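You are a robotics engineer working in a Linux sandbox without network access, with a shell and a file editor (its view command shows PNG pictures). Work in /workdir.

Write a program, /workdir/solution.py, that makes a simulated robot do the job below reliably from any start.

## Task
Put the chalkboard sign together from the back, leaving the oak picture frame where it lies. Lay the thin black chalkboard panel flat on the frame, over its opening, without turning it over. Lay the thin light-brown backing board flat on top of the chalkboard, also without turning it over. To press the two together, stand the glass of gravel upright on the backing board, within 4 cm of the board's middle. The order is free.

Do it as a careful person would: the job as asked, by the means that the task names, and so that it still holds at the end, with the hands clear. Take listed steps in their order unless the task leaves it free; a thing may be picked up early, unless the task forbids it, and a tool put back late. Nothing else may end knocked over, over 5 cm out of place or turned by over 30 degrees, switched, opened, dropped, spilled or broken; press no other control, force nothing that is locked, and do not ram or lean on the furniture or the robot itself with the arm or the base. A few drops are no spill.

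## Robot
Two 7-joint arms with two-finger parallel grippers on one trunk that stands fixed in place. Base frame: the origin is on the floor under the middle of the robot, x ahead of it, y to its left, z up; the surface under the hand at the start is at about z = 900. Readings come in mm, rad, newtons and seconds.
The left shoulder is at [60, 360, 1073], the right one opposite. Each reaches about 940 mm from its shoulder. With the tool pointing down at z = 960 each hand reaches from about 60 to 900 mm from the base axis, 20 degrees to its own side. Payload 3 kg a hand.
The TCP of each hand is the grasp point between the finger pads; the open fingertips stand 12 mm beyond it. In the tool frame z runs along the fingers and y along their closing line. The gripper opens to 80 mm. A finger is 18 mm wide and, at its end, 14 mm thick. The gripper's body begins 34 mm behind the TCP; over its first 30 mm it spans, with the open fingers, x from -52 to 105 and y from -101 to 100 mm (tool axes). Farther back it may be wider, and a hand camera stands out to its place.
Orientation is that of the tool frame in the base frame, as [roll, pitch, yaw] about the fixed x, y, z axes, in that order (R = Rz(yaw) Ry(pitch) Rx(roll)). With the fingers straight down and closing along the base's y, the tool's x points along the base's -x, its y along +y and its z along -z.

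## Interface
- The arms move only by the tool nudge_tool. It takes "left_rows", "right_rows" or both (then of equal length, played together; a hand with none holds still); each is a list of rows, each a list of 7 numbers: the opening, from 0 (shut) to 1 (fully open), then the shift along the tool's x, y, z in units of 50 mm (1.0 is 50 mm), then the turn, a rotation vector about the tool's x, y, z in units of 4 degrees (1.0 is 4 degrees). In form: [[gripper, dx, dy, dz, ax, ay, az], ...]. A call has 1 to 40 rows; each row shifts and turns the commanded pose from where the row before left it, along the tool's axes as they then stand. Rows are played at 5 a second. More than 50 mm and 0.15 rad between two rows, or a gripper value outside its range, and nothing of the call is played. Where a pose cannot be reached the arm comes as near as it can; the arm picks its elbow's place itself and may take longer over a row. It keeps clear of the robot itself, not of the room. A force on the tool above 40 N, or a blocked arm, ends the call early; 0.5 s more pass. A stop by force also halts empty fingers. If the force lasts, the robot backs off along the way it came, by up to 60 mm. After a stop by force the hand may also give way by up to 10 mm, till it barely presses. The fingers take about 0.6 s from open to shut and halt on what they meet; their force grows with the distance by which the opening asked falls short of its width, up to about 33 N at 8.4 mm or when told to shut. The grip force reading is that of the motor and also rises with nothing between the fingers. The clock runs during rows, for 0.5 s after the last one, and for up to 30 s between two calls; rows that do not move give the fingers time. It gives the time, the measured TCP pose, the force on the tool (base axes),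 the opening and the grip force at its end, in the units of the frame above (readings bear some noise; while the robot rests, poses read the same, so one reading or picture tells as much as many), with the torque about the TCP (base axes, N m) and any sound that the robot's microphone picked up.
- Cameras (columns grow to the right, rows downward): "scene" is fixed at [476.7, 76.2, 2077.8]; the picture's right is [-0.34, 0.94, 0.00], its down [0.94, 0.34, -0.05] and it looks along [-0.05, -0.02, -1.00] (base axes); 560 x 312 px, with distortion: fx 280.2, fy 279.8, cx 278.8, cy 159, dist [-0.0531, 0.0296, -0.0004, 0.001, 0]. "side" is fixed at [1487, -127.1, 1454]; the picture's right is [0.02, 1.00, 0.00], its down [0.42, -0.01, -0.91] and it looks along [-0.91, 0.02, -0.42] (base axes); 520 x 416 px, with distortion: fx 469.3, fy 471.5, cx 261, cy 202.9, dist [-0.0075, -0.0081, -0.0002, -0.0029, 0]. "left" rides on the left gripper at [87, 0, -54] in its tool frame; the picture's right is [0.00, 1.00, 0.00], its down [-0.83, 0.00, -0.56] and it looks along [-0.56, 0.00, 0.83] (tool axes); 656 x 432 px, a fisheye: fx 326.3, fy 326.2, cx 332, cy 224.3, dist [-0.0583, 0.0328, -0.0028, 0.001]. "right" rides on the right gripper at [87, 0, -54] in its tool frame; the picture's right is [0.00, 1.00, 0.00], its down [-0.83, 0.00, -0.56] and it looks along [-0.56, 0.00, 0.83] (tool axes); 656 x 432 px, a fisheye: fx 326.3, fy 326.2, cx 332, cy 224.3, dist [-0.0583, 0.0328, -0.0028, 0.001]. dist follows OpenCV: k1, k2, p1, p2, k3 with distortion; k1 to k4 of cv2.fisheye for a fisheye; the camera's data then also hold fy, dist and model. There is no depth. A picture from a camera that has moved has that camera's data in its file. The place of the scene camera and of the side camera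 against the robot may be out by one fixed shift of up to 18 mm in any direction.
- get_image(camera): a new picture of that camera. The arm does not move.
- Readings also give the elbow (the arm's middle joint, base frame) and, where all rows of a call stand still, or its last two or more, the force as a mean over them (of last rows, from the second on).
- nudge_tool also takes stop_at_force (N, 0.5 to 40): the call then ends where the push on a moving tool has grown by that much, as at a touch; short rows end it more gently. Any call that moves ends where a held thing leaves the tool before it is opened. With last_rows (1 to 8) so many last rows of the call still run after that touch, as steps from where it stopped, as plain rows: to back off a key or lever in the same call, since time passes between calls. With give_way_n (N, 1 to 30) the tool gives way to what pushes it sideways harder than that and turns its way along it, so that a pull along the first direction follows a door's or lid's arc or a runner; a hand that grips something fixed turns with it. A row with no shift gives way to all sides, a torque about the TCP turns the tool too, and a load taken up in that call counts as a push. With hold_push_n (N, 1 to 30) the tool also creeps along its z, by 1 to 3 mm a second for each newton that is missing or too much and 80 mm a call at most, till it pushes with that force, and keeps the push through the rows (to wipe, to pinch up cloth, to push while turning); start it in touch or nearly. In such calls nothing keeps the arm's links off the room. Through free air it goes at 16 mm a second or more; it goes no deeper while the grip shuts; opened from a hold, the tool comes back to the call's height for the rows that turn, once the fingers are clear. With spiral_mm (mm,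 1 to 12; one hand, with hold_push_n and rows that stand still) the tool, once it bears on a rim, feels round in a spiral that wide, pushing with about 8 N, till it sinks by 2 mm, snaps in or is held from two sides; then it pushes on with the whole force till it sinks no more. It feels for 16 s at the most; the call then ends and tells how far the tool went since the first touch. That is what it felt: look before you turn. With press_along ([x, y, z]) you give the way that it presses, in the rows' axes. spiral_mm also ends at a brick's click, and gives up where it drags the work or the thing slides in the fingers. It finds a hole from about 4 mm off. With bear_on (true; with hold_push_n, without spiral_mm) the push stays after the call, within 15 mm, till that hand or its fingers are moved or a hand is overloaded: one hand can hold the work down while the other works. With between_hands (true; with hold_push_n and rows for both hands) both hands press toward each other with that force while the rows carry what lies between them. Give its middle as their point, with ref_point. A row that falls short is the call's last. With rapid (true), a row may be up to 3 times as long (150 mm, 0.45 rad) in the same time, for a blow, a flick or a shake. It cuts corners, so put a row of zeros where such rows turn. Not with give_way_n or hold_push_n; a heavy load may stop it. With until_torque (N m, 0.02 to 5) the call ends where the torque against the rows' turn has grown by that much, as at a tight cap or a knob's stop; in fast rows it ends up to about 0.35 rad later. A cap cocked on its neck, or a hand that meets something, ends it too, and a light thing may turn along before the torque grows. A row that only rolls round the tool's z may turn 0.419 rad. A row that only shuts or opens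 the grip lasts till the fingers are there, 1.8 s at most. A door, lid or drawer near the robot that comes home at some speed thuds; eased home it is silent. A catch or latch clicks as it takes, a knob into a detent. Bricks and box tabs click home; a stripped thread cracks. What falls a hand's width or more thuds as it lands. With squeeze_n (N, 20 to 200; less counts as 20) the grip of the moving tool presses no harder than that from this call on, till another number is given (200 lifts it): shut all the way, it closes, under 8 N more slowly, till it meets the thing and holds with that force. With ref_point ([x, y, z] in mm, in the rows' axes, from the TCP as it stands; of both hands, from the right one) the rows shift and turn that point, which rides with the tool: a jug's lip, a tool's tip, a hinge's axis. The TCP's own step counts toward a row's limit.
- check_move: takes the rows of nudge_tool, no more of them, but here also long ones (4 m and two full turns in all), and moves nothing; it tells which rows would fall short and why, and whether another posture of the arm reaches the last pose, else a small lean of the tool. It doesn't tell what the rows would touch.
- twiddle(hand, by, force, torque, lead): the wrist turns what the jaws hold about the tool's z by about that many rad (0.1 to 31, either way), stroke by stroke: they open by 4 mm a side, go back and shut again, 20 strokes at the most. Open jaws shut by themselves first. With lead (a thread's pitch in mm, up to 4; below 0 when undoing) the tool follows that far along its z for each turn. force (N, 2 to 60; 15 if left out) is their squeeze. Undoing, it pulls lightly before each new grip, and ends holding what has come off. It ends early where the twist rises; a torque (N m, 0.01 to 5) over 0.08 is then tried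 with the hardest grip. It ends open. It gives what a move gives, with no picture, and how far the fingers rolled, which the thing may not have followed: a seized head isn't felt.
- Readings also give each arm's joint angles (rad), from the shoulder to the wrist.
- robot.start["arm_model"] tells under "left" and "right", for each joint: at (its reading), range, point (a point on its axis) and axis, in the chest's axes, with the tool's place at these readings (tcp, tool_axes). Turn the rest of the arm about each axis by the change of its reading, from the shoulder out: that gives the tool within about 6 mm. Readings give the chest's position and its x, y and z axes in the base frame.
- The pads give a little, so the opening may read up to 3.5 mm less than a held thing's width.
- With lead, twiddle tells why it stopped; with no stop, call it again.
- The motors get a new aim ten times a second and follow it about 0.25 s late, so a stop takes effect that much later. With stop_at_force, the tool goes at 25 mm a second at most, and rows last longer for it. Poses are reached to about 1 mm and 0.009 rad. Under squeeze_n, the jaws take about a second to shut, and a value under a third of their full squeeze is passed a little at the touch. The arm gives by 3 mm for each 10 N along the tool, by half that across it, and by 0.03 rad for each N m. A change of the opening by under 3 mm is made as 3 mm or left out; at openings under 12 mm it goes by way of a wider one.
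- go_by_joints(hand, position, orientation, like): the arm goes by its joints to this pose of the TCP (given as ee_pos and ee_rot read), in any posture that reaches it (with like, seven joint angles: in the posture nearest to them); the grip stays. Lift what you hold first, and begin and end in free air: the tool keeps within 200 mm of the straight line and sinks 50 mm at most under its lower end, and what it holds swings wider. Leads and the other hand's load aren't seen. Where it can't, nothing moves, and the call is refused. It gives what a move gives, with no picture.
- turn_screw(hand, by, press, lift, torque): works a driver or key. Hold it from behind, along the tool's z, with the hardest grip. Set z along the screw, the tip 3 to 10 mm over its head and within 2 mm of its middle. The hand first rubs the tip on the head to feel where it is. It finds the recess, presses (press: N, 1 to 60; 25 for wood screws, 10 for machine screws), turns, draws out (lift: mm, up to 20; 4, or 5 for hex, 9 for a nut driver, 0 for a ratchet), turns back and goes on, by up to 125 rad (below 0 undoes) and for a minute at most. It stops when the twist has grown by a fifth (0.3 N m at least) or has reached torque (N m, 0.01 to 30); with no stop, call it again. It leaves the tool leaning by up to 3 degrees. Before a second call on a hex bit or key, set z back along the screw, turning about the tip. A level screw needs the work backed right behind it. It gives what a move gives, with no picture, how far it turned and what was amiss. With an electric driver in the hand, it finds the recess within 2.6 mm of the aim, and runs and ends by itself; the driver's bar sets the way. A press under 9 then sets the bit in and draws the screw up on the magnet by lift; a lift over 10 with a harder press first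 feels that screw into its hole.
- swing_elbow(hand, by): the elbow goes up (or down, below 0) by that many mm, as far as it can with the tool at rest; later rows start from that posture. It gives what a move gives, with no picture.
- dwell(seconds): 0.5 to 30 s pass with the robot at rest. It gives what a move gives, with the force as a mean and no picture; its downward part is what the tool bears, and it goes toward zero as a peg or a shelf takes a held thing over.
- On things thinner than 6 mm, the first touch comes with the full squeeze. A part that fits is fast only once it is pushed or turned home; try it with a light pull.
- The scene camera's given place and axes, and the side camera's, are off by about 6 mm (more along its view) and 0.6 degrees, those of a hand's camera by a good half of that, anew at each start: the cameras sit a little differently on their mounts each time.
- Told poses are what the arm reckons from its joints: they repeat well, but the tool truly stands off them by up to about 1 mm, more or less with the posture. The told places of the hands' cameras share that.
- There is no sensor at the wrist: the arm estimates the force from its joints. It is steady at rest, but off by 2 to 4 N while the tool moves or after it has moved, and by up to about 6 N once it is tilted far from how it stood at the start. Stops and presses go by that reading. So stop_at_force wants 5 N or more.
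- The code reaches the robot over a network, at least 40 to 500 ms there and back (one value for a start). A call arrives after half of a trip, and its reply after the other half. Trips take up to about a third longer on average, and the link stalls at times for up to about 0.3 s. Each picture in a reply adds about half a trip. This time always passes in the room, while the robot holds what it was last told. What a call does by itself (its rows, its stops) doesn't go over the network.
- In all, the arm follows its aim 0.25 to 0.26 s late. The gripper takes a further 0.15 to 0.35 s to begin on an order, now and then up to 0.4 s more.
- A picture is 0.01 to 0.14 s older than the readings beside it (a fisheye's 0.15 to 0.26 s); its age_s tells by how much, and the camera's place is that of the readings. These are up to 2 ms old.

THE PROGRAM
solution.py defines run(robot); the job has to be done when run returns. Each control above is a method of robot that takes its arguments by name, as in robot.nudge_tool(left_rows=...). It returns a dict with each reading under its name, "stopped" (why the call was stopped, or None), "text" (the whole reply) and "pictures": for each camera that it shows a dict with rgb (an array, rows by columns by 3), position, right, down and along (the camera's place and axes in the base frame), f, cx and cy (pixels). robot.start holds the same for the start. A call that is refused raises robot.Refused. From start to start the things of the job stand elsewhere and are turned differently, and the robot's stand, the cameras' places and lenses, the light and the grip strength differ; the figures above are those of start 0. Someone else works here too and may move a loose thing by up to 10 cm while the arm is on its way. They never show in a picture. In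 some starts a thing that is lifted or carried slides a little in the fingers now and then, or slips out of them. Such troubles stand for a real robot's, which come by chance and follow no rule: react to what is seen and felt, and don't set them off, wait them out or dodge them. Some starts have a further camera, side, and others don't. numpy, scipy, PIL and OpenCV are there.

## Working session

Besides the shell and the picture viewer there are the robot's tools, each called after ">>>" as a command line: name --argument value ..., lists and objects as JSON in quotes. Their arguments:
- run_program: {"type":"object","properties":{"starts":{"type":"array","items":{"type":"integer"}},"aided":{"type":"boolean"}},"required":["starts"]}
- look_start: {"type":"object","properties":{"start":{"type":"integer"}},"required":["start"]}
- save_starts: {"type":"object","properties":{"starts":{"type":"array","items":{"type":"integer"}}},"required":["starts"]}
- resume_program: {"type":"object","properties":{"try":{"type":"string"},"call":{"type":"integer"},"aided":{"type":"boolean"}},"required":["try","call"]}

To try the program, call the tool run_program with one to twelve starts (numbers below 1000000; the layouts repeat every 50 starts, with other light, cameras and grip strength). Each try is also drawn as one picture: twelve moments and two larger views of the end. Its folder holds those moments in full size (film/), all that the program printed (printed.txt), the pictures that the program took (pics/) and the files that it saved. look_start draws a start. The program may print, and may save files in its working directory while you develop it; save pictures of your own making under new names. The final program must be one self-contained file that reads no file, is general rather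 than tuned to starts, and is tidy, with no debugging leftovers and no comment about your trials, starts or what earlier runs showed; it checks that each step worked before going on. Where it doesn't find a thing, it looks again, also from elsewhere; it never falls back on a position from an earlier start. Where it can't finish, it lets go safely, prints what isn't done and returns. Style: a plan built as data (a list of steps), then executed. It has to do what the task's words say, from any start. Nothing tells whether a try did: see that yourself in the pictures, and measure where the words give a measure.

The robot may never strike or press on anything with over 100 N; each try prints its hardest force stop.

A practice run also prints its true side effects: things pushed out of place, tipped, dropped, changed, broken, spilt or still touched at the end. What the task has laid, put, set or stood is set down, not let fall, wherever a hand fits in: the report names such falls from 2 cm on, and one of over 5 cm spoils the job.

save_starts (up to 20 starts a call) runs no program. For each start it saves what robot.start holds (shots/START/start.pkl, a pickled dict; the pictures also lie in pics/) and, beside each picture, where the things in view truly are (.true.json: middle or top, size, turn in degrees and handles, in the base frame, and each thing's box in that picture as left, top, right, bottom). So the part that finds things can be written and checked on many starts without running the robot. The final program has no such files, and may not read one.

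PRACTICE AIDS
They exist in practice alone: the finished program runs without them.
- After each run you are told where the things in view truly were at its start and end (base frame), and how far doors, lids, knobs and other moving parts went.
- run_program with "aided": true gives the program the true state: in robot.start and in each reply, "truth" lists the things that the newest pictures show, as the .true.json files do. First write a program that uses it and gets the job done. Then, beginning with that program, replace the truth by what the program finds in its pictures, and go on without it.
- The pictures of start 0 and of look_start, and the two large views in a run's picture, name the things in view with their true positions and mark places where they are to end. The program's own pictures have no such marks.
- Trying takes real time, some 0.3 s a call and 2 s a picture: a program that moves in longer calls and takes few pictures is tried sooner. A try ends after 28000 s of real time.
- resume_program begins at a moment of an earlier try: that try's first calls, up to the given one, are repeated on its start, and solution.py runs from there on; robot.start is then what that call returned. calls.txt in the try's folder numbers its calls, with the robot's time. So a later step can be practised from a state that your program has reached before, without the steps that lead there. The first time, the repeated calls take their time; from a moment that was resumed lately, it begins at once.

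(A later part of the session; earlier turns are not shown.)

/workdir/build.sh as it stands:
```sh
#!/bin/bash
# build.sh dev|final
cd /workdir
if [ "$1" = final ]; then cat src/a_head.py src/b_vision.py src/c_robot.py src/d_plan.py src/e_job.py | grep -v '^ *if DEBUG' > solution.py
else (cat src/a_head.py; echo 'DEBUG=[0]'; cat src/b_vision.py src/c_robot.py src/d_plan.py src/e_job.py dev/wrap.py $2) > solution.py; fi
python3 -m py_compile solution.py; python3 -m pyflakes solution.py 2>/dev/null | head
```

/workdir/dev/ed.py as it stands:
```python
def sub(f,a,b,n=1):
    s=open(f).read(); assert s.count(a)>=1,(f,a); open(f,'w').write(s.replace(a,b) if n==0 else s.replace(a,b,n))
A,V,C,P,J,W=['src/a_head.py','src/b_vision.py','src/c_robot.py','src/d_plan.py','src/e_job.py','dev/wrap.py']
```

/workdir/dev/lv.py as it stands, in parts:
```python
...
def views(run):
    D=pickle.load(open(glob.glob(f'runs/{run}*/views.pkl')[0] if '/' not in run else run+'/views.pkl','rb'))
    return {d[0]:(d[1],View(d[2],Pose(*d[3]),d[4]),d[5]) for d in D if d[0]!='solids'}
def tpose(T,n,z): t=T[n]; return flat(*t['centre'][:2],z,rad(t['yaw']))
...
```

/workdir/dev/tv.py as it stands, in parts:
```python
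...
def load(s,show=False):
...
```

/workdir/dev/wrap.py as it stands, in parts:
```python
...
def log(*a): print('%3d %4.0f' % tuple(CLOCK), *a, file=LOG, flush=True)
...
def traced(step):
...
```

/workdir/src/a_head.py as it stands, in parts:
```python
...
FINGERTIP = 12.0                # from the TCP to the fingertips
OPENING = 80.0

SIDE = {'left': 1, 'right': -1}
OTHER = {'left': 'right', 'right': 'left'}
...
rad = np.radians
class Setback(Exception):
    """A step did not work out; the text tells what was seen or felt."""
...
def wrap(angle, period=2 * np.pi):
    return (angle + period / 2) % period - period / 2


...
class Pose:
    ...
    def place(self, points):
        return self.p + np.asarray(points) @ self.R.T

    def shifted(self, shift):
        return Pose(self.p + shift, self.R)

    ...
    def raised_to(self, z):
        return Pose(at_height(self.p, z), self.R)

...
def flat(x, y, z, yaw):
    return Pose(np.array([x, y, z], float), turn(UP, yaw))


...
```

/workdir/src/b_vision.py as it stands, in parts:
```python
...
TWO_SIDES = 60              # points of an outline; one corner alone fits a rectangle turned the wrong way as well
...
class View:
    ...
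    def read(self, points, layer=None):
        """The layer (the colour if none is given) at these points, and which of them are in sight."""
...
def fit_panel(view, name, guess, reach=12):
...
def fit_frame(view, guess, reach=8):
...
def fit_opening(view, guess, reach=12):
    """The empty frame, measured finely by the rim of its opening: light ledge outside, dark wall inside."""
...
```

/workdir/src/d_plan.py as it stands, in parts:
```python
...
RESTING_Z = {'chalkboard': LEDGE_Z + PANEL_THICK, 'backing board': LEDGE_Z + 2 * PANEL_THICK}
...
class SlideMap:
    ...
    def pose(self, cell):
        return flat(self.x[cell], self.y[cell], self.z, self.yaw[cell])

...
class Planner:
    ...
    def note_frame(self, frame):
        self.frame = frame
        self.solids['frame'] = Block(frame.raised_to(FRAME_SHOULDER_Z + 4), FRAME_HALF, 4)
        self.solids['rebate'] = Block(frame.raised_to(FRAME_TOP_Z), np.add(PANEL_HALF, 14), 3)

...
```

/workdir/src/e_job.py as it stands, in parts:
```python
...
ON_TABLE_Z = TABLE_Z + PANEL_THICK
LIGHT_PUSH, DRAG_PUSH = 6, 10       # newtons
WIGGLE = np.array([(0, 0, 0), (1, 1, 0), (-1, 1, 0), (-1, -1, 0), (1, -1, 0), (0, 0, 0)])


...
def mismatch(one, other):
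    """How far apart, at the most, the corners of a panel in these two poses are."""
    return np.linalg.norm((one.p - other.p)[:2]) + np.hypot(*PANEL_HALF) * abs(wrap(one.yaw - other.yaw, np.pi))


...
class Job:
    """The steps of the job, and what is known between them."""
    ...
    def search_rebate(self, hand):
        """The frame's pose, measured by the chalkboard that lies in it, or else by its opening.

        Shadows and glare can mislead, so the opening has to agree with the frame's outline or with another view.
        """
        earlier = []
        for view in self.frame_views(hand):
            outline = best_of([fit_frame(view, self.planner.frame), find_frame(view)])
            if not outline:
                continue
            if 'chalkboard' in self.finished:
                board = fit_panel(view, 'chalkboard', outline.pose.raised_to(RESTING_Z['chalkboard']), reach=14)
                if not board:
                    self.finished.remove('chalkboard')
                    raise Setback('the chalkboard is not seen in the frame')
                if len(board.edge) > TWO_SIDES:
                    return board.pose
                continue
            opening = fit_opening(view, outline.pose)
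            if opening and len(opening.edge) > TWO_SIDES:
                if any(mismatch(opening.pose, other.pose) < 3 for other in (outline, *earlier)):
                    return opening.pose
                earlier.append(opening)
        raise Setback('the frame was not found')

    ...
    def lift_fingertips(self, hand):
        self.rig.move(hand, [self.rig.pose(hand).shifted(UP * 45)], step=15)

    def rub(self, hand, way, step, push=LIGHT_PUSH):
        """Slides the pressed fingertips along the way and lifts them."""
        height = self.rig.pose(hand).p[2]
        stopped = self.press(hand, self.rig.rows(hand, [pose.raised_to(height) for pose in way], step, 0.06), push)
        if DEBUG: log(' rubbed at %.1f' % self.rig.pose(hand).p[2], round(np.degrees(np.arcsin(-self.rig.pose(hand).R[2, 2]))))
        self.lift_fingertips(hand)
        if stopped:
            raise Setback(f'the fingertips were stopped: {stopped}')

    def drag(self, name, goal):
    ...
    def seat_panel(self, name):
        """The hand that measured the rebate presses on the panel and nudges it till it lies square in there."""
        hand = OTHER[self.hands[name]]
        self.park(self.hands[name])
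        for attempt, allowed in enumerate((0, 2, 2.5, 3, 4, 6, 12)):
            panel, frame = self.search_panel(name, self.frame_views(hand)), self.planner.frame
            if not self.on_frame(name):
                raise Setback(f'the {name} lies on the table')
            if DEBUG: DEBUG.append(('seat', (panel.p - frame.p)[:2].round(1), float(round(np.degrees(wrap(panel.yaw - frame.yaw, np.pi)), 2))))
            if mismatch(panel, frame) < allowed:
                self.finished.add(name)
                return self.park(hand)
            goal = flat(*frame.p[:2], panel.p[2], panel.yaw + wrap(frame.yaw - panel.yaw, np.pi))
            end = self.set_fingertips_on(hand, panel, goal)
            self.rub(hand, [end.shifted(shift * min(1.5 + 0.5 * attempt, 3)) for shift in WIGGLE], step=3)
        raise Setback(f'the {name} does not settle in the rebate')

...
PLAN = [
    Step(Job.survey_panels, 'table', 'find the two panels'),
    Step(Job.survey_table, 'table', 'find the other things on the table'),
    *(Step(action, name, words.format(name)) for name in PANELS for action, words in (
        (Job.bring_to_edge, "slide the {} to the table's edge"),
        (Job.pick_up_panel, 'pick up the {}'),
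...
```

```bash
cd /workdir; cat dev/lv.py; cat dev/base.py; sed -n 215,300p src/d_plan.py; ls runs | tr '\n' ' ' | tail -c 1500; cat runs/032*/log.txt | grep -A8 'seat the' | head -60
```

```text
import pickle,sys,time,glob
DEBUG=[0]; exec(open('src/a_head.py').read()+open('src/b_vision.py').read())
np.set_printoptions(precision=1,suppress=True,linewidth=200)
def views(run):
    D=pickle.load(open(glob.glob(f'runs/{run}*/views.pkl')[0] if '/' not in run else run+'/views.pkl','rb'))
    return {d[0]:(d[1],View(d[2],Pose(*d[3]),d[4]),d[5]) for d in D if d[0]!='solids'}
def tpose(T,n,z): t=T[n]; return flat(*t['centre'][:2],z,rad(t['yaw']))
def rect(v,pose,half=(200,240),step=.6):
    g=pose.place(ground((-half[0],half[0]),(-half[1],half[1]),0,step)); a,ok=v.read(g,v.picture['rgb']); return a[...,::-1].copy()
def sup(): return ''.join(str(min(9,int(x*10))) for x in DEBUG[-1][0])+' %4.1f'%DEBUG[-1][1][3]
import numpy as np, cv2, pickle
from scipy.spatial.transform import Rotation as Rot
np.set_printoptions(precision=2,suppress=True,linewidth=160)
def unit(v):
    v=np.asarray(v,float); return v/np.linalg.norm(v)
def Rz(a): return Rot.from_euler('z',a).as_matrix()
def down(yaw=0): return Rz(yaw)@np.diag([-1.,1,-1])
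def axes(z,y):
    z=unit(z); y=np.asarray(y,float); y=unit(y-z*(y@z)); return np.column_stack([np.cross(y,z),y,z])
class B:
    def __init__(s,robot):
        s.r=robot; s.last=robot.start; s.grip={h:min(1,s.last[h+'_gripper_width']/80) for h in('left','right')}; s.n=0
    def pose(s,h):
        return np.array(s.last[h+'_ee_pos'],float),Rot.from_euler('xyz',s.last[h+'_ee_rot']).as_matrix()
    def rows(s,h,way,grip=None,step=40,ang=0.12):
        p,R=s.pose(h); g=s.grip[h] if grip is None else grip; rows=[]
        for p1,R1 in way:
            p1=np.asarray(p1,float); R1=R if R1 is None else R1
            w=Rot.from_matrix(R.T@R1).as_rotvec(); n=max(1,int(np.ceil(max(np.linalg.norm(p1-p)/step,np.linalg.norm(w)/ang))))
            d=(p1-p)/n
            for k in range(n):
                rows.append([g,*(R.T@d/50),*(w/n/np.radians(4))]); R=R@Rot.from_rotvec(w/n).as_matrix()
            p=p1
        return [[float(x) for x in r] for r in rows]
    def move(s,h,way,grip=None,step=40,ang=0.12,**k):
        rows=s.rows(h,way,grip,step,ang)
        if grip is not None: s.grip[h]=grip
        for i in range(0,len(rows),40):
            s.last=s.r.nudge_tool(**{h+'_rows':rows[i:i+40]},**k)
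            if s.last['stopped']: break
        s.show(h); return s.last
    def hold(s,h,grip,n=4,**k):
        s.grip[h]=grip; s.last=s.r.nudge_tool(**{h+'_rows':[[grip,0,0,0,0,0,0]]*n},**k); s.show(h)
    def joints(s,h,p,R,like=None):
        k={} if like is None else {'like':[float(x) for x in like]}
        s.last=s.r.go_by_joints(hand=h,position=[float(x) for x in p],orientation=[float(x) for x in Rot.from_matrix(R).as_euler('xyz')],**k); s.show(h)
    def show(s,h):
        l=s.last; print(h,'t',l['time'],'p',l[h+'_ee_pos'],'r',l[h+'_ee_rot'],'F',l[h+'_contact_force'],'T',l[h+'_ft_torque'],'w',l[h+'_gripper_width'],l[h+'_finger_force'],'q',l[h+'_joint angles'],'stop',l['stopped'])
    def pic(s,c,name=None):
        r=s.r.get_image(camera=c); p=r['pictures'][c]
        if name: pickle.dump((p,r.get('truth')),open(name+'.pkl','wb')); cv2.imwrite(name+'.png',p['rgb'][...,::-1])
        return p
    def truth(s,name):
        for c in ('scene','side','left','right'):
            try: r=s.r.get_image(camera=c)
            except Exception: continue
            for t in r.get('truth',[]):
                if t['name']==name: return t
def Ry(a): return Rot.from_euler('y',a).as_matrix()
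def side(h,psi,pitch):
    sg=1 if h=='left' else -1
    psi,pitch=np.radians([psi,pitch])
    z=[np.cos(psi)*np.cos(pitch),-sg*np.sin(psi)*np.cos(pitch),-np.sin(pitch)]
    return axes(z,[0,0,-sg])
CAM=np.array([87.,0,-54]); SIGHT=np.array([-np.sin(0.42),0,np.cos(0.42)])
def eye(pos,target,yaw=0):
    a=unit(np.array(target,float)-pos); y=Rz(yaw)@[0,1,0]
    R=axes(a,y)@axes(SIGHT,[0,1,0]).T
    return np.array(pos,float)-R@CAM,R
def both(b,L,Rr):
    l=b.rows('left',L,1,45,0.14); r=b.rows('right',Rr,1,45,0.14); n=max(len(l),len(r))
    l+=[[1,0,0,0,0,0,0]]*(n-len(l)); r+=[[1,0,0,0,0,0,0]]*(n-len(r))
    b.last=b.r.nudge_tool(left_rows=l,right_rows=r)
    if b.last['stopped']: print(b.last['stopped'])
            if name not in without:
                gaps = (solid.distance(balls[..., :3]) - balls[..., 3]).min(1)
                if gaps.min() < min(0, gaps[0] - slack):
                    if DEBUG: DEBUG.append(f'{name} {gaps.min():.0f}')
                    return False
        return True

    def slides_clear(self, name, panel, goal, slack):
        """Whether a panel can slide over the table to the goal."""
        points = np.array([pose.place(PANEL_POINTS) for pose in [panel] + steps_between(panel, [goal], 15, 0.08)])
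        return self.clear(np.insert(points, 3, 3, axis=-1), ('table', name), slack)

    def walk(self, hand, way, start=None, opening=None, load=None, without=(), leeway=0):
        """The posture at the end of a way, or None if the way is out of reach or blocked.

        The fingers count if their opening is given; `load` holds balls that fill a carried thing, in tool axes.
        `leeway` is how much of the margin round the solids may be used up.
        """
        arm, other = self.rig.arms[hand], OTHER[hand]
        start = self.rig.angles(hand) if start is None else start
        poses = [arm.forward(start)[0]]
        poses += steps_between(poses[0], way, 30, 0.14)
        postures = arm.follow(start, poses)
        if postures is None:
            if DEBUG: DEBUG.append('reach')
            return None
        balls = np.array([arm.balls(angles) for angles in postures])
        if opening is not None:
            spread = opening * OPENING / 2
            fingers = [(0, side * (spread + out), z) for side in (-1, 1) for out, z in ((7, 3), (10, -12), (16, -26))]
            balls = np.hstack([balls, [np.insert(pose.place(fingers), 3, 10, axis=1) for pose in poses]])
        if not self.clear(balls - (0, 0, 0, leeway), (*without, hand + ' column')):
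            return None
        if load is not None:
            carried = np.array([np.column_stack([pose.place(load[:, :3]), load[:, 3] - leeway]) for pose in poses])
            if not self.clear(carried, without) or min(map(ball_gap, carried, balls[:, :4])) < 6:
                if DEBUG: DEBUG.append('load')
                return None
            balls = np.hstack([balls, carried])
        others = self.rig.arms[other].balls(self.rig.angles(other))
        gaps = np.array([ball_gap(step, others) for step in balls])
        if DEBUG and gaps.min() < min(25, gaps[0] - 1): DEBUG.append('other arm')
        return postures[-1] if gaps.min() >= min(25, gaps[0] - 1) else None

    def route(self, hand, goal, opening=1.0):
        """A free way for the empty hand to the goal and the posture there, or (None, None)."""
        here = self.rig.pose(hand)
        high, flank = Pose(mirrored(hand, 440, 400, 1230), STRAIGHT_DOWN), flank_pose(hand)
        detours = ([], [flank], [high], [flank, high], [high, flank])
        for vias, (z, radius) in product(detours, ((1030, 0), (1150, 0), (1030, 320))):
            rise, sink = ([hoisted(hand, pose, z, radius)] if pose.p[2] < z - 5 else [] for pose in (here, goal))
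            way = rise + vias + sink + [goal]
            posture = self.walk(hand, way, None, opening)
            if posture is not None:
                return way, posture
        return None, None

    # ---- panels

    def carry_way(self, hand, name, hold, edge, start, loaded=True, leeway=0):
        """From a lifted panel round the shoulder, over the table if it can be, to where it hovers over the frame.

        `hold` is the tool's pose on the panel. There is no way unless the panel can be laid at its end.
        """
        rest = resting_pose(hand, self.frame, edge, name)
        propped = propped_pose(rest, edge) @ hold
        load = carried_balls(hold, PANEL_POINTS) if loaded else None
        here = self.rig.arms[hand].forward(start)[0]
        behind = here.backed(WRIST).p[0] < SHOULDER[0] + 50
        lead_in = [(70, 3 - SIDE[hand] * np.degrees(bearing(here.R[:, 2])))] if behind else []
        rounds = [[round_shoulder(hand, radius, *station).raised_to(z) for station in lead_in + stations]
                  for (radius, z), stations in product(CARRY_CIRCLES, CARRY_STATIONS)]

        def risk(poses):
            inside = min((pose @ hold.inverse()).p[0] for pose in poses) - self.edge
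            return poses[0].p[2] > CARRY_Z, max(70 - inside, 0) // 20

        for poses in sorted(rounds, key=risk):
            z = poses[0].p[2]
            above = Pose(at_height(propped.p, z), (rest @ hold).R)
            way = [here.raised_to(z), *poses, above, propped.shifted(UP * HOVER)]
            posture = self.walk(hand, way, start, 0, load, (name,), leeway)
            if posture is not None:
                laying = [propped, *release_way(propped, rest, edge)]
                laid = self.walk(hand, laying, posture, without=(name, 'chalkboard'), leeway=leeway)
                return None if laid is None else way
 008_start20 008_start21 008_start23 008_start26 008_start29 008_start5 008_start6 008_start8 009_start0 009_start16 009_start20 009_start23 009_start26 009_start29 009_start6 009_start8 010_start3 011_start3 012_start3 013_start3 014_start3 015_start50 015_start56 015_start65 015_start71 016_start65 017_start58 017_start65 017_start66 017_start70 017_start73 017_start76 017_start77 017_start79 018_start51 018_start52 018_start54 018_start55 018_start57 018_start59 018_start60 018_start61 018_start62 018_start63 019_start110 019_start113 019_start64 019_start67 019_start68 019_start69 020_start72 020_start74 020_start75 020_start78 021_start100 021_start101 021_start103 021_start106 021_start108 021_start115 021_start116 021_start120 021_start121 021_start125 021_start126 021_start163 022_start121 023_start121 024_start121 025_start163 026_start126 027_start150 027_start153 027_start158 027_start166 027_start171 028_start121 028_start171 028_start221 028_start271 028_start321 029_start116 029_start171 030_start108 030_start116 030_start120 030_start126 030_start152 030_start163 030_start171 030_start65 031_start126 031_start251 031_start254 031_start255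 031_start256 031_start261 031_start264 031_start268 031_start269 031_start273 031_start277 031_start279 032_start171 032_start277 032_start307 032_start313 032_start316 032_start320 032_start321 032_start325 033_start30 033_start31 033_start32 033_start33 033_start34 033_start35 033_start36 033_start37 033_start38 033_start39  71  139 seat the chalkboard in the rebate
 75  145  panel [425.3  74.6] -92.7 err [ 0.3 -0.4] 0.3 | z 938.0 tilt 0
 77  152  touch 14.8 w 79.6 ('seat', array([0. , 1.9]), -0.25)
 78  155  rubbed at 953.7 65
 82  160  panel [425.1  74.1] -92.7 err [ 0.1 -0.9] 0.3 | z 938.0 tilt 0
 84  167  touch 14.6 w 79.6 ('seat', array([-0.2,  1.4]), -0.28)
 85  170  rubbed at 953.7 65
 89  175  panel [425.7  73.9] -92.8 err [ 0.7 -1.1] 0.2 | z 938.0 tilt 0
 91  182  touch 14.8 w 79.6 ('seat', array([0.5, 1.2]), -0.34)
--
151  299 seat the backing board in the rebate
155  306  panel [422.9  69.9] 87.4 err [-1.1 -2.1] -0.6 | z 942.0 tilt 1
157  313  touch 17.2 w 79.8 ('seat', array([-0.6, -2.8]), 0.14)
158  316  rubbed at 956.2 65
162  321  panel [423.1  72.5] 87.4 err [-0.9 -1.5] -0.6 | z 940.0 tilt 0
163  324  seated ('seat', array([-0.5, -0.1]), 0.17) err [-0.5 -1.3] -0.8 | z 940.0 tilt 0
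163  324 pick up the glass
166  327  glass left [909.  20. 900.] 0.72 0.22 err [ 1. -2.] 5.0 | z 950.0 tilt 0
169  331  rim (array([ 6. , -1.5]), 0.27)
--
 82  143 seat the chalkboard in the rebate
 86  150  panel [429.9  50.5] 0.2 err [-0.1  0.5] 0.2 | z 938.0 tilt 0
 88  157  touch 14.9 w 80.0 ('seat', array([-0.2,  0.4]), 0.28)
 89  160  rubbed at 953.9 65
 93  165  panel [429.7  50.2] 0.2 err [-0.3  0.2] 0.2 | z 938.0 tilt 0
 94  168  seated ('seat', array([-0.4,  0.1]), 0.25) err [0.1 0.1] -0.1 | z 938.0 tilt 0
 94  168 slide the backing board to the table's edge
 97  170  panel [ 370.1 -350.2] -0.1 err [ 0.1 -0.2] -0.1 | z 901.0 tilt 0
 98  173  drag to [ 312. -392.] -0.1
--
147  268 seat the backing board in the rebate
151  275  panel [429.8  47.3] 0.3 err [-0.2 -0.7] 0.3 | z 942.0 tilt 0
153  281  touch 16.7 w 80.0 ('seat', array([ 1.1, -3.3]), -0.11)
154  285  rubbed at 956.0 65
158  290  panel [429.4  50.1] 0.0 err [-0.6  0.1] 0.0 | z 940.0 tilt 0
159  292  seated ('seat', array([ 0.7, -0.5]), -0.31) err [-1.3  0.6] 0.4 | z 940.0 tilt 0
159  292 pick up the glass
162  296  glass left [888.5  60.  900. ] 0.71 0.24 err [0.5 0. ] -72.0 | z 950.0 tilt 0
165  300  rim (array([2., 0.]), 0.32)
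--
 79  152 seat the chalkboard in the rebate
 83  158  panel [564.6 -14.8] -0.1 err [1.6 1.2] -0.1 | z 941.0 tilt 1
 85  165  touch 18.4 w 79.4 ('seat', array([0.5, 2.4]), 0.14)
 86  168  rubbed at 954.4 65
 90  173  panel [563.4 -16.4] 0.1 err [ 1.4 -0.4] 0.1 | z 938.0 tilt 0
 91  176  seated ('seat', array([-0.6,  0.7]), 0.29) err [ 2.1 -1.1] -0.2 | z 938.0 tilt 0
 91  176 slide the backing board to the table's edge
 94  179  panel [ 521.2 -400.9] 0.1 err [ 1.2 -0.9] 0.1 | z 901.0 tilt 0
 95  182  drag to [ 454. -456.] 0.1
--
144  279 seat the backing board in the rebate
148  286  panel [561.5 -20.1] -0.1 err [-0.5 -2.1] -0.1 | z 942.0 tilt 1
150  293  touch 16.8 w 80.1 ('seat', array([ 0.1, -2.3]), -0.17)
151  296  rubbed at 956.2 65
155  302  panel [561.4 -20.4] -0.6 err [-0.6 -2.4] -0.6 | z 940.0 tilt 0
157  309  touch 15.4 w 80.1 ('seat', array([-0. , -2.5]), -0.62)
158  312  rubbed at 956.5 65
162  317  panel [562.  -19.3] -0.6 err [ 0.  -2.3] 0.4 | z 940.0 tilt 0
164  324  touch 15.7 w 80.1 ('seat', array([ 0.6, -1.4]), -0.67)
--
```

```bash
cd /workdir; cat > dev/s2.py <<'E'
exec(open('dev/lv.py').read())
for run in sorted(glob.glob('runs/03[012]*')+glob.glob('runs/021*')):
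    try: Vs=views(run)
    except Exception: continue
    op,ol,ch,bk=[],[],[],[]
    for k in sorted(Vs):
        h,v,T=Vs[k]
        if k<0 or 'oak picture frame' not in T: continue
        f=tpose(T,'oak picture frame',937)
        if np.linalg.norm((v.camera.p-f.p)[:2])>110 or v.camera.p[2]<1300: continue
        d=lambda s:round(float(np.degrees(wrap(s.pose.yaw-f.yaw,np.pi))),2)
        o=fit_frame(v,f)
        if o: ol.append(d(o))
        cz=T.get('chalkboard panel',{}).get('centre',[0,0,0])[2]; bz=T.get('backing board',{}).get('centre',[0,0,0])[2]
        if cz==901: 
            s=fit_opening(v,f); s and op.append(d(s))
        elif cz==938 and bz==901:
            s=fit_panel(v,'chalkboard',f.raised_to(939)); s and ch.append(d(s))
        elif bz==940:
            s=fit_panel(v,'backing board',f.raised_to(941)); s and bk.append(d(s))
    print(run[5:],'op',op,'outl',ol,'ch',ch,'bk',bk)
E
python3 dev/s2.py
```

```text
021_start100 op [0.13, 0.09, 0.13, 0.08] outl [0.03, -0.25, -1.01, -0.96, -0.96, 0.0, -0.36, 0.02, 0.02, -0.2, -0.1, -0.14, -0.12, -0.11, -0.12, -0.1, -0.14] ch [0.07, 0.08, -0.09, -0.09, -0.07] bk [-0.2, -0.13, -0.17]
021_start101 op [-0.06, 0.18, 0.18, 0.13] outl [-0.22, -0.26, -0.25, -0.24, -0.3, -0.19, -0.29, -0.24, -0.21, -0.38, -0.49, -0.46, -0.43, -0.29, -0.28, -0.29, -0.32, -0.3] ch [0.15, 0.15, -0.08, -0.08, -0.1] bk [-0.3, -0.35, -0.2, -0.34]
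021_start103 op [-0.02, 0.11, 0.05, 0.05, 0.06] outl [-0.06, -0.49, -0.36, -0.35, -0.36, -0.35, -0.05, -0.31, -0.03, -0.02, -0.08, -0.01, -0.08, -0.03, -0.05, -0.04, -0.05, -0.06] ch [-0.05, -0.11, -0.09, -0.09, -0.16] bk [-0.16, -0.1, -0.08]
021_start106 op [0.05, 0.07, 0.05] outl [-0.03, -0.1, -0.08, -0.1, -0.05, -0.35, -0.05, -0.05, 0.07, 0.11, 0.13, 0.11, 0.13, 0.1, 0.07] ch [-0.08, -0.07, 0.12, 0.08, 0.1] bk [0.07]
021_start108 op [0.4, 0.46, 0.45, 0.47] outl [0.33, 0.26, 0.28, 0.29, 0.29, 0.36, 0.15, 0.34, 0.33, 0.33, 0.48, 0.47, 0.49, 0.5, 0.5, 0.51, 0.5, 0.5, 0.47] ch [0.64, 0.59, 0.8, 0.8, 0.82] bk [0.54, 0.47, 0.44]
021_start115 op [] outl [0.49, 0.48, 0.48, 0.51] ch [] bk [0.39, 0.4]
021_start116 op [-0.23, 0.2, 0.29, 0.23] outl [-0.31, -0.29, -0.24, -0.23, -0.25, -0.34, -0.25, -0.36, -0.35, -0.36, -0.32, -0.51, -0.54, -0.54] ch [-0.61, -0.66, -0.86, -0.71] bk [-0.59]
021_start120 op [-0.45] outl [-0.5, -0.48, -0.47, -0.49, -0.52, -0.46, -0.48, -0.51, -0.51, -0.49] ch [-0.07, -0.04] bk [-0.48]
021_start121 op [-0.39] outl [-0.51, -0.46, -0.44, -0.46, -0.48, -0.49, -0.45, -0.48, -0.46, -0.47, -0.51, -0.5, -0.48, -0.47] ch [-0.42, -0.4, -0.44, -0.45, -0.45] bk [-0.46, -0.5, -0.52, -0.45]
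021_start125 op [0.08] outl [-0.07, -0.02, -0.25, -0.04, -0.03, 0.0, -0.12, -0.2, -0.08, -0.14, -0.19, -0.2] ch [0.32, 0.43, 0.43] bk [0.13, 0.06, -0.05, -0.08]
021_start126 op [-0.31] outl [-0.38, -0.36, -0.38, -0.39, -0.41] ch [] bk []
021_start163 op [-0.3, -0.27, -0.25, -0.26] outl [-0.45, -0.6, -0.59, -0.59, -0.59, -0.44, -0.54, -0.44, -0.44, -0.55, -0.55, -0.49, -0.5, -0.47, -0.46, -0.49, -0.51, -0.49] ch [-0.17, -0.04, -0.17, -0.17, -0.15] bk [-0.44, -0.5, -0.55]
030_start108 op [0.38, 0.44, 0.45] outl [0.33, 0.31, 0.3, 0.31, 0.32, 0.2, 0.32, 0.36, 0.38, 0.52, 0.52, 0.53, 0.54, 0.49, 0.49, 0.48, 0.49, 0.49, 0.46] ch [0.06, 0.13, 0.14, 0.23, 0.23, 0.2] bk [0.46, 0.47, 0.46]
030_start116 op [-0.31, 0.24, 0.11] outl [-0.37, -0.3, -0.28, -0.29, -0.39, -0.3, -0.38, -0.4, -0.54, -0.53, -0.54] ch [-0.27, -0.24] bk [-0.49]
030_start120 op [-0.43] outl [-0.47, -0.49, -0.49, -0.47, -0.49, -0.48, -0.47, -0.51, -0.53] ch [-0.2, -0.14, -0.22] bk [-0.53]
030_start126 op [-0.41] outl [-0.46, -0.46, -0.39, -0.47, -0.45, -0.43, -0.47, -0.46, -0.47, -0.49, -0.49, -0.45] ch [-0.43, -0.44, -0.45, -0.38] bk [-0.54]
030_start152 op [0.08] outl [-0.06, -0.05, -0.08, 0.02, -0.0, -0.1, -0.07, -0.05, -0.04, -0.06, -0.07, -0.02, -0.04, -0.07] ch [0.0, -0.09, -0.1, -0.06, -0.1] bk [-0.05, -0.17]
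030_start163 op [-0.26, -0.26, -0.24, -0.25] outl [-0.46, -0.58, -0.58, -0.59, -0.59, -0.49, -0.61, -0.52, -0.46, -0.48, -0.54, -0.46, -0.44, -0.44, -0.42, -0.47, -0.41] ch [-0.42, -0.38, -0.52, -0.53, -0.52] bk [-0.59]
030_start171 op [-0.42] outl [-0.66, -0.62, -0.69, -0.62, -0.68, -0.74, -0.79, -0.82, -0.75, -0.59, -0.7, -0.57] ch [-0.7, -0.84, -0.91, -0.82, -0.84] bk [-0.63]
030_start65 op [] outl [0.43, 0.46, 0.46, 0.47, 0.46] ch [] bk [0.41, 0.47, 0.4]
031_start126 op [] outl [-0.52, -0.54, -0.5, -0.52, -0.49, -0.51, -0.5] ch [] bk [-0.58, -0.51, -0.57, -0.59]
031_start251 op [-0.08, -0.06, -0.07, -0.1] outl [-0.21, -0.25, -0.26, -0.25, -0.26, -0.2, -0.33, -0.22, -0.18, -0.38, -0.4, -0.42, -0.4, -0.32, -0.34, -0.31] ch [-0.02, -0.1, -0.32, -0.32, -0.35] bk [-0.37]
031_start254 op [0.23, 0.17, 0.26, 0.26, 0.26] outl [0.1, 0.1, 0.07, 0.09, 0.07, 0.11, 0.1, -0.17, 0.14, 0.07, -0.09, 0.02, -0.02, 0.01, 0.13, 0.08, 0.13, 0.1, 0.09] ch [0.12, 0.08, 0.02, 0.02, 0.03] bk [0.4, 0.15, 0.14, 0.14]
031_start255 op [-0.04, 0.06, 0.1, 0.12, 0.11] outl [0.12, 0.07, 0.1, 0.08, 0.05, 0.07, 0.05, 0.11, -0.02, 0.14, 0.14, -0.03, -0.04, -0.06, -0.02, -0.01, 0.03, -0.0, -0.03, 0.04] ch [0.1, 0.12, 0.01, -0.03, -0.02, -0.02] bk [-0.12, -0.12]
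031_start256 op [0.14, 0.07, 0.06] outl [0.12, 0.02, 0.03, 0.04, 0.12, -0.23, 0.11, 0.12, 0.12, -0.1, -0.09, -0.08, -0.07, -0.07, 0.03, 0.0, 0.0, -0.03] ch [-0.12, -0.12, -0.16, -0.43, -0.43, -0.47, -0.46] bk [-0.09, -0.02]
031_start261 op [0.03, 0.04, 0.05, 0.04] outl [-0.04, -0.41, -0.39, -0.43, -0.41, -0.06, -0.37, -0.4, -0.03, -0.03, -0.03, -0.05, -0.34, -0.03, 0.42, 0.01, 0.01, 0.02, -0.03] ch [-0.06, -0.06, -0.1, -0.14, -0.12, -0.13] bk [-0.18]
031_start264 op [0.13, 0.07, 0.07, 0.06, 0.07] outl [0.04, 0.03, 0.04, 0.04, 0.04, 0.01, 0.05, -0.18, 0.06, 0.05, 0.06, 0.04, 0.02] ch [0.05, 0.03] bk [-0.05]
031_start268 op [0.07, 0.06, 0.06, 0.05] outl [0.07, 0.06, 0.04, 0.05, 0.0, 0.06, -0.3, 0.09, 0.1, -0.3, -0.25, -0.23, -0.24, -0.11, -0.14, -0.15] ch [0.03, -0.06, -0.34, -0.31, -0.32] bk [-0.25]
031_start269 op [0.1, 0.64, 0.64, 0.73] outl [0.06, -0.09, -0.14, -0.11, -0.08, 0.03, -0.14, 0.05, 0.04, -0.17, -0.1, -0.13] ch [0.25, 0.27] bk [0.11]
031_start273 op [0.44, 0.52, 0.49, 0.57] outl [0.4, 0.56, 0.52, 0.56, 0.51, 0.45, 0.42, -0.57, -0.57, -0.67, -0.68, -0.66, -0.67] ch [-0.78, -0.9] bk [-0.74, -0.75]
031_start277 op [0.07] outl [-0.03, -0.04, -0.29, -0.34, 0.01, -0.08, -0.07, -0.05, -0.04, -0.08, 0.05, 0.04, -0.05] ch [-0.04, -0.07, -0.03, -0.1, -0.1] bk [-0.1]
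031_start279 op [0.22] outl [0.17, 0.17, 0.28, 0.22, 0.17, 0.21, 0.1, 0.08] ch [0.29, 0.29] bk [0.29, 0.02]
032_start171 op [-0.44] outl [-0.64, -0.71, -0.68, -0.59, -0.6, -0.66, -0.67, -0.71, -0.76, -0.73, -0.74, -0.59, -0.55, -0.65] ch [-0.7, -0.74, -0.81, -0.66, -0.9, -0.88, -0.89] bk [-0.59]
032_start277 op [-0.06] outl [-0.1, -0.17, -0.48, -0.48, -0.1, -0.12, -0.04, 0.01, -0.03, 0.0, 0.02, -0.0, 0.06] ch [0.21, 0.17, 0.17, 0.21, 0.3] bk [0.05]
032_start307 op [-0.21] outl [-0.39, -0.39, -0.43, -0.38, -0.38] ch [0.1] bk []
032_start313 op [-0.23, -0.06, -0.01, -0.05] outl [-0.42, -0.46, -0.41, -0.39, -0.46, -0.42, -0.41, -0.38, -0.39, -0.68, -0.62, -0.62, -0.63, -0.56, -0.56, -0.58] ch [-0.34, -0.28, -0.62, -0.6, -0.59] bk [-0.62]
032_start316 op [-0.35, 0.0, -0.14] outl [-0.42, -0.33, -0.34, -0.34, -0.47, -0.42, -0.47, -0.41, -0.57, -0.59, -0.58, -0.58] ch [-0.51, -0.46] bk [-0.48, -0.47]
032_start320 op [-0.45] outl [-0.41, -0.4, -0.42, -0.39, -0.42, -0.43, -0.4, -0.41, -0.45, -0.44, -0.43] ch [0.11, 0.02] bk [-0.4, -0.49]
032_start321 op [-0.39] outl [-0.57, -0.55, -0.52, -0.48, -0.53, -0.56, -0.46, -0.47, -0.45, -0.42, -0.38, -0.41, -0.4] ch [-0.42, -0.58, -0.28, -0.38, -0.4, -0.42] bk [-0.24, -0.37]
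032_start325 op [0.07, 0.09] outl [-0.09, -0.01, -0.02, -0.11, -0.23, 0.02, 0.11, -0.04, -0.04, -0.08, 0.0, -0.02] ch [-0.13, -0.13] bk [-0.02, -0.03, -0.04, -0.01]
```

```bash
cd /workdir; python3 - <<'E'
import json,glob
for f in sorted(glob.glob('shots/*/pics/*scene*.true.json'))[:3]:
    d=json.load(open(f))
    for t in (d if isinstance(d,list) else d.get('things',d)):
        if any(k in t['name'] for k in('board','frame')): print({k:v for k,v in t.items() if k!='box'})
E
sed -n 300,345p src/d_plan.py; grep -n "def rubbing" -A28 src/d_plan.py
```

```text
{'name': 'chalkboard panel', 'centre': [483.0, 349.0, 901.0], 'size': [249.0, 334.0, 2.0], 'yaw': -88.0, 'tilt': 0, 'foot_top_z': [900.0, 902.0]}
{'name': 'oak picture frame', 'centre': [530.0, 0.0, 921.0], 'size': [319.0, 404.0, 42.0], 'yaw': 0.0, 'tilt': 0, 'foot_top_z': [900.0, 942.0]}
{'name': 'backing board', 'centre': [470.0, -400.0, 901.0], 'size': [249.0, 334.0, 2.0], 'yaw': -180.0, 'tilt': 0, 'foot_top_z': [900.0, 902.0]}
{'name': 'chalkboard panel', 'centre': [441.0, 397.0, 901.0], 'size': [249.0, 334.0, 2.0], 'yaw': -7.0, 'tilt': 0, 'foot_top_z': [900.0, 902.0]}
{'name': 'oak picture frame', 'centre': [452.0, -21.0, 921.0], 'size': [319.0, 404.0, 42.0], 'yaw': -3.0, 'tilt': 0, 'foot_top_z': [900.0, 942.0]}
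{'name': 'backing board', 'centre': [420.0, -400.0, 901.0], 'size': [249.0, 334.0, 2.0], 'yaw': -180.0, 'tilt': 0, 'foot_top_z': [900.0, 902.0]}
{'name': 'chalkboard panel', 'centre': [420.0, 447.0, 901.0], 'size': [249.0, 334.0, 2.0], 'yaw': -180.0, 'tilt': 0, 'foot_top_z': [900.0, 902.0]}
{'name': 'oak picture frame', 'centre': [480.0, 0.0, 921.0], 'size': [319.0, 404.0, 42.0], 'yaw': 0.0, 'tilt': 0, 'foot_top_z': [900.0, 942.0]}
{'name': 'backing board', 'centre': [420.0, -400.0, 901.0], 'size': [249.0, 334.0, 2.0], 'yaw': -180.0, 'tilt': 0, 'foot_top_z': [900.0, 902.0]}
                return None if laid is None else way
        return None

    def edges_to_take(self, hand, name, panel):
        """Grips on the edge that will lie on the hand's side of the frame, such as leave room to lay it."""
        arm = self.rig.arms[hand]
        start = arm.with_elbow_raised(arm.posture_for(flank_pose(hand), round_shoulder(hand, 380, 75, 40)))
        for side, choices in product(sides_facing(hand, self.frame, 85)[:2], LAYING_GRIPS):
            index = next(index for index in sides_facing(hand, panel, 135) if index % 2 == side % 2)
            edges = [Edge(index, SIDE[hand] * offset, SIDE[hand] * rad(slant), depth)
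                     for offset, slant, depth in choices]
            edges = [edge for edge in edges
                     if self.carry_way(hand, name, panel.inverse() @ edge.grip(hand, panel), edge, start, False)]
            if edges:
                return edges
        return []

    def approach(self, hand, name, grip):
        """The way to just before a level grip at the table's edge and the posture in the grip, or (None, None)."""
        if grip_room(hand, self.edge, *grip.p[:2], bearing(grip.R[:, 2])) < -1:
            return None, None
        way, posture = self.route(hand, grip.backed(STAND_OFF), PINCH_OPENING)
        posture = self.walk(hand, [grip], posture, PINCH_OPENING, without=(name,)) if way else None
        return (None, None) if posture is None else (way, posture)

    def pickup(self, hand, name, panel, edge):
        """The way to just before a grip on the panel and the way to lift it, if it can be carried off from there."""
        arm, grip = self.rig.arms[hand], edge.grip(hand, panel)
        way, gripping = self.approach(hand, name, grip)
        if not way:
            return None
        hold, wrist = panel.inverse() @ grip, grip.backed(WRIST).p
        for first in (grip.shifted(UP * 50), grip.turned(wrist, np.cross(grip.R[:, 2], UP), rad(13))):
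            lift = [first, hoisted(hand, grip, CARRY_Z, 350)]
            lifted = self.walk(hand, lift, gripping, 0, carried_balls(hold, PANEL_POINTS), (name,))
            if lifted is not None and self.carry_way(hand, name, hold, edge, arm.with_elbow_raised(lifted)):
                return way, lift
        return None

    def sound_path(self, hand, name, edges, slides, cell):
        """A path over the map to a place from which the arm can really take the panel, or None."""
        for _ in range(15):
            if slides.to_go[cell] >= slides.BARRED:
                break
            path = slides.path(cell)
            which = slides.ends[(..., *path[-1])].argmin()
389:    def rubbing(self, hand, panel, goal, opening):
390-        """The way to above a place to press on the panel, and the hand's pose after a drag toward the goal."""
391-        shift, spin = goal.p - panel.p, wrap(goal.yaw - panel.yaw)
392-        places = (0,) if self.over_frame(panel.p) else (35, 10, -15, -40, -70)
393-        for inward, swing, pitch in product(places, (0, 35, -35), (115, 100, 75)):
394-            R = pointing(SIDE[hand] * rad(swing) - spin, rad(pitch))
395-            start = Pose(at_height(panel.p + (inward, 0, 0), panel.p[2] + 15), R)
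396-            share = min(1, (start.p[0] - self.edge - 28) / max(-shift[0], 1))
397-            if share < 0.3:
398-                continue
399-            end = start.turned(start.p, UP, 2 * spin).shifted(share * shift)
400-            way, posture = self.route(hand, start.shifted(UP * 50), opening)
401-            if way and self.walk(hand, [start, end, end.shifted(UP * 50)], posture) is not None:
402-                return way, end
403-        return None
404-
405-    # ---- the glass
406-
407-    def glass_grips(self, hand):
408-        """Grips round the glass just under its rim, the steep and straight ones first."""
409-        straight = bearing(self.glass - mirrored(hand, *SHOULDER))
410-        options = product((80, 65, 55, 45, 37, 28), (0, 20, -20, 40, -40, 65, -65), (0, np.pi))
411-        for pitch, swing, roll in sorted(options, key=lambda o: -o[0] + 0.3 * abs(o[1]) + 8 * o[2]):
412-            short = (90 - pitch) / 7
413-            depth = min(22, (31 - (GLASS_RADIUS + 1 - short) * np.cos(rad(pitch))) / np.sin(rad(pitch)))
414-            direction = heading(straight + rad(swing))
415-            point = self.glass + UP * (GLASS_HEIGHT - max(depth, 10)) - short * direction
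416-            yield Pose(point, pointing(bearing(direction), rad(pitch)) @ turn(UP, roll)), direction
417-
```

```bash
cd /workdir; python3 - <<'E'
exec(open('dev/ed.py').read())
sub(J,'''                if len(board.edge) > TWO_SIDES:
                    return board.pose
''','''                if len(board.edge) > TWO_SIDES:
                    askew = np.clip(wrap(board.pose.yaw - outline.pose.yaw, np.pi), -REBATE_PLAY, REBATE_PLAY)
                    return board.pose @ flat(0, 0, 0, -askew)
''')
sub(J,'''LIGHT_PUSH, DRAG_PUSH = 6, 10       # newtons
''','''LIGHT_PUSH, DRAG_PUSH = 6, 10       # newtons
REBATE_PLAY = rad(0.5)              # by which a panel can lie askew in the rebate
''')
sub(J,'''        """Slides the pressed fingertips along the way and lifts them."""
''','''        """Slides the pressed fingertips along the way, lifts them and tells at which height they bore in the end."""
''')
sub(J,'''        if DEBUG: log(' rubbed at %.1f' % self.rig.pose(hand).p[2], round(np.degrees(np.arcsin(-self.rig.pose(hand).R[2, 2]))))
        self.lift_fingertips(hand)
        if stopped:
            raise Setback(f'the fingertips were stopped: {stopped}')
''','''        tips = self.rig.pose(hand).place([(side * FINGER_WIDTH / 2, 0, FINGERTIP) for side in (-1, 1)])
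        if DEBUG: log(' rubbed at %.1f' % self.rig.pose(hand).p[2], round(np.degrees(np.arcsin(-self.rig.pose(hand).R[2, 2]))), 'tips %.1f' % tips[:, 2].min())
        self.lift_fingertips(hand)
        if stopped:
            raise Setback(f'the fingertips were stopped: {stopped}')
        return tips[:, 2].min()
''')
sub(A,'''OPENING = 80.0
''','''FINGER_WIDTH = 18.0
OPENING = 80.0
''')
sub(J,'''        """The hand that measured the rebate presses on the panel and nudges it till it lies square in there."""
        hand = OTHER[self.hands[name]]
''','''        """The hand that measured the rebate wiggles the panel till it is felt to be down and seen to lie square."""
        hand, top = OTHER[self.hands[name]], np.inf
''')
sub(J,'''        for attempt, allowed in enumerate((0, 2, 2.5, 3, 4, 6, 12)):''','''        for attempt, allowed in enumerate((0, 2.5, 3, 3.5, 4, 6, 12)):''')
sub(J,'''            if mismatch(panel, frame) < allowed:
''','''            if mismatch(panel, frame) < allowed and top < RESTING_Z[name] + 1.2 + 0.2 * attempt:
''')
sub(J,'''            self.rub(hand, [end.shifted(shift * min(1.5 + 0.5 * attempt, 3)) for shift in WIGGLE], step=3)
''','''            top = self.rub(hand, [end.shifted(shift * min(3 + attempt, 5)) for shift in WIGGLE], step=2)
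''')
E
cat > dev/force4.py <<'E'

# lay the panels turned, so that they perch
_sr = Job.search_rebate
_lay = Job.lay_panel
def lay(self, name):
    off = rad(1.1 if name == 'chalkboard' else -1.1) * (1 if int(self.rig.robot.start['left_ee_pos'][0]) % 2 else -1)
    Job.search_rebate = lambda s, h: _sr(s, h) @ flat(0, 0, 0, off)
    try: _lay(self, name)
    finally: Job.search_rebate = _sr
    self.planner.note_frame(self.planner.frame @ flat(0, 0, 0, -off * 0.4))
for _s in PLAN:
    if _s.words.startswith('lay'): _s.action = lay; traced(_s)
PLAN[-4:] = []
_Job_init = Job.__init__
E
./build.sh dev dev/force4.py; awk 'length>120 && !/if DEBUG/' src/*.py
```

```text
(no output)
```

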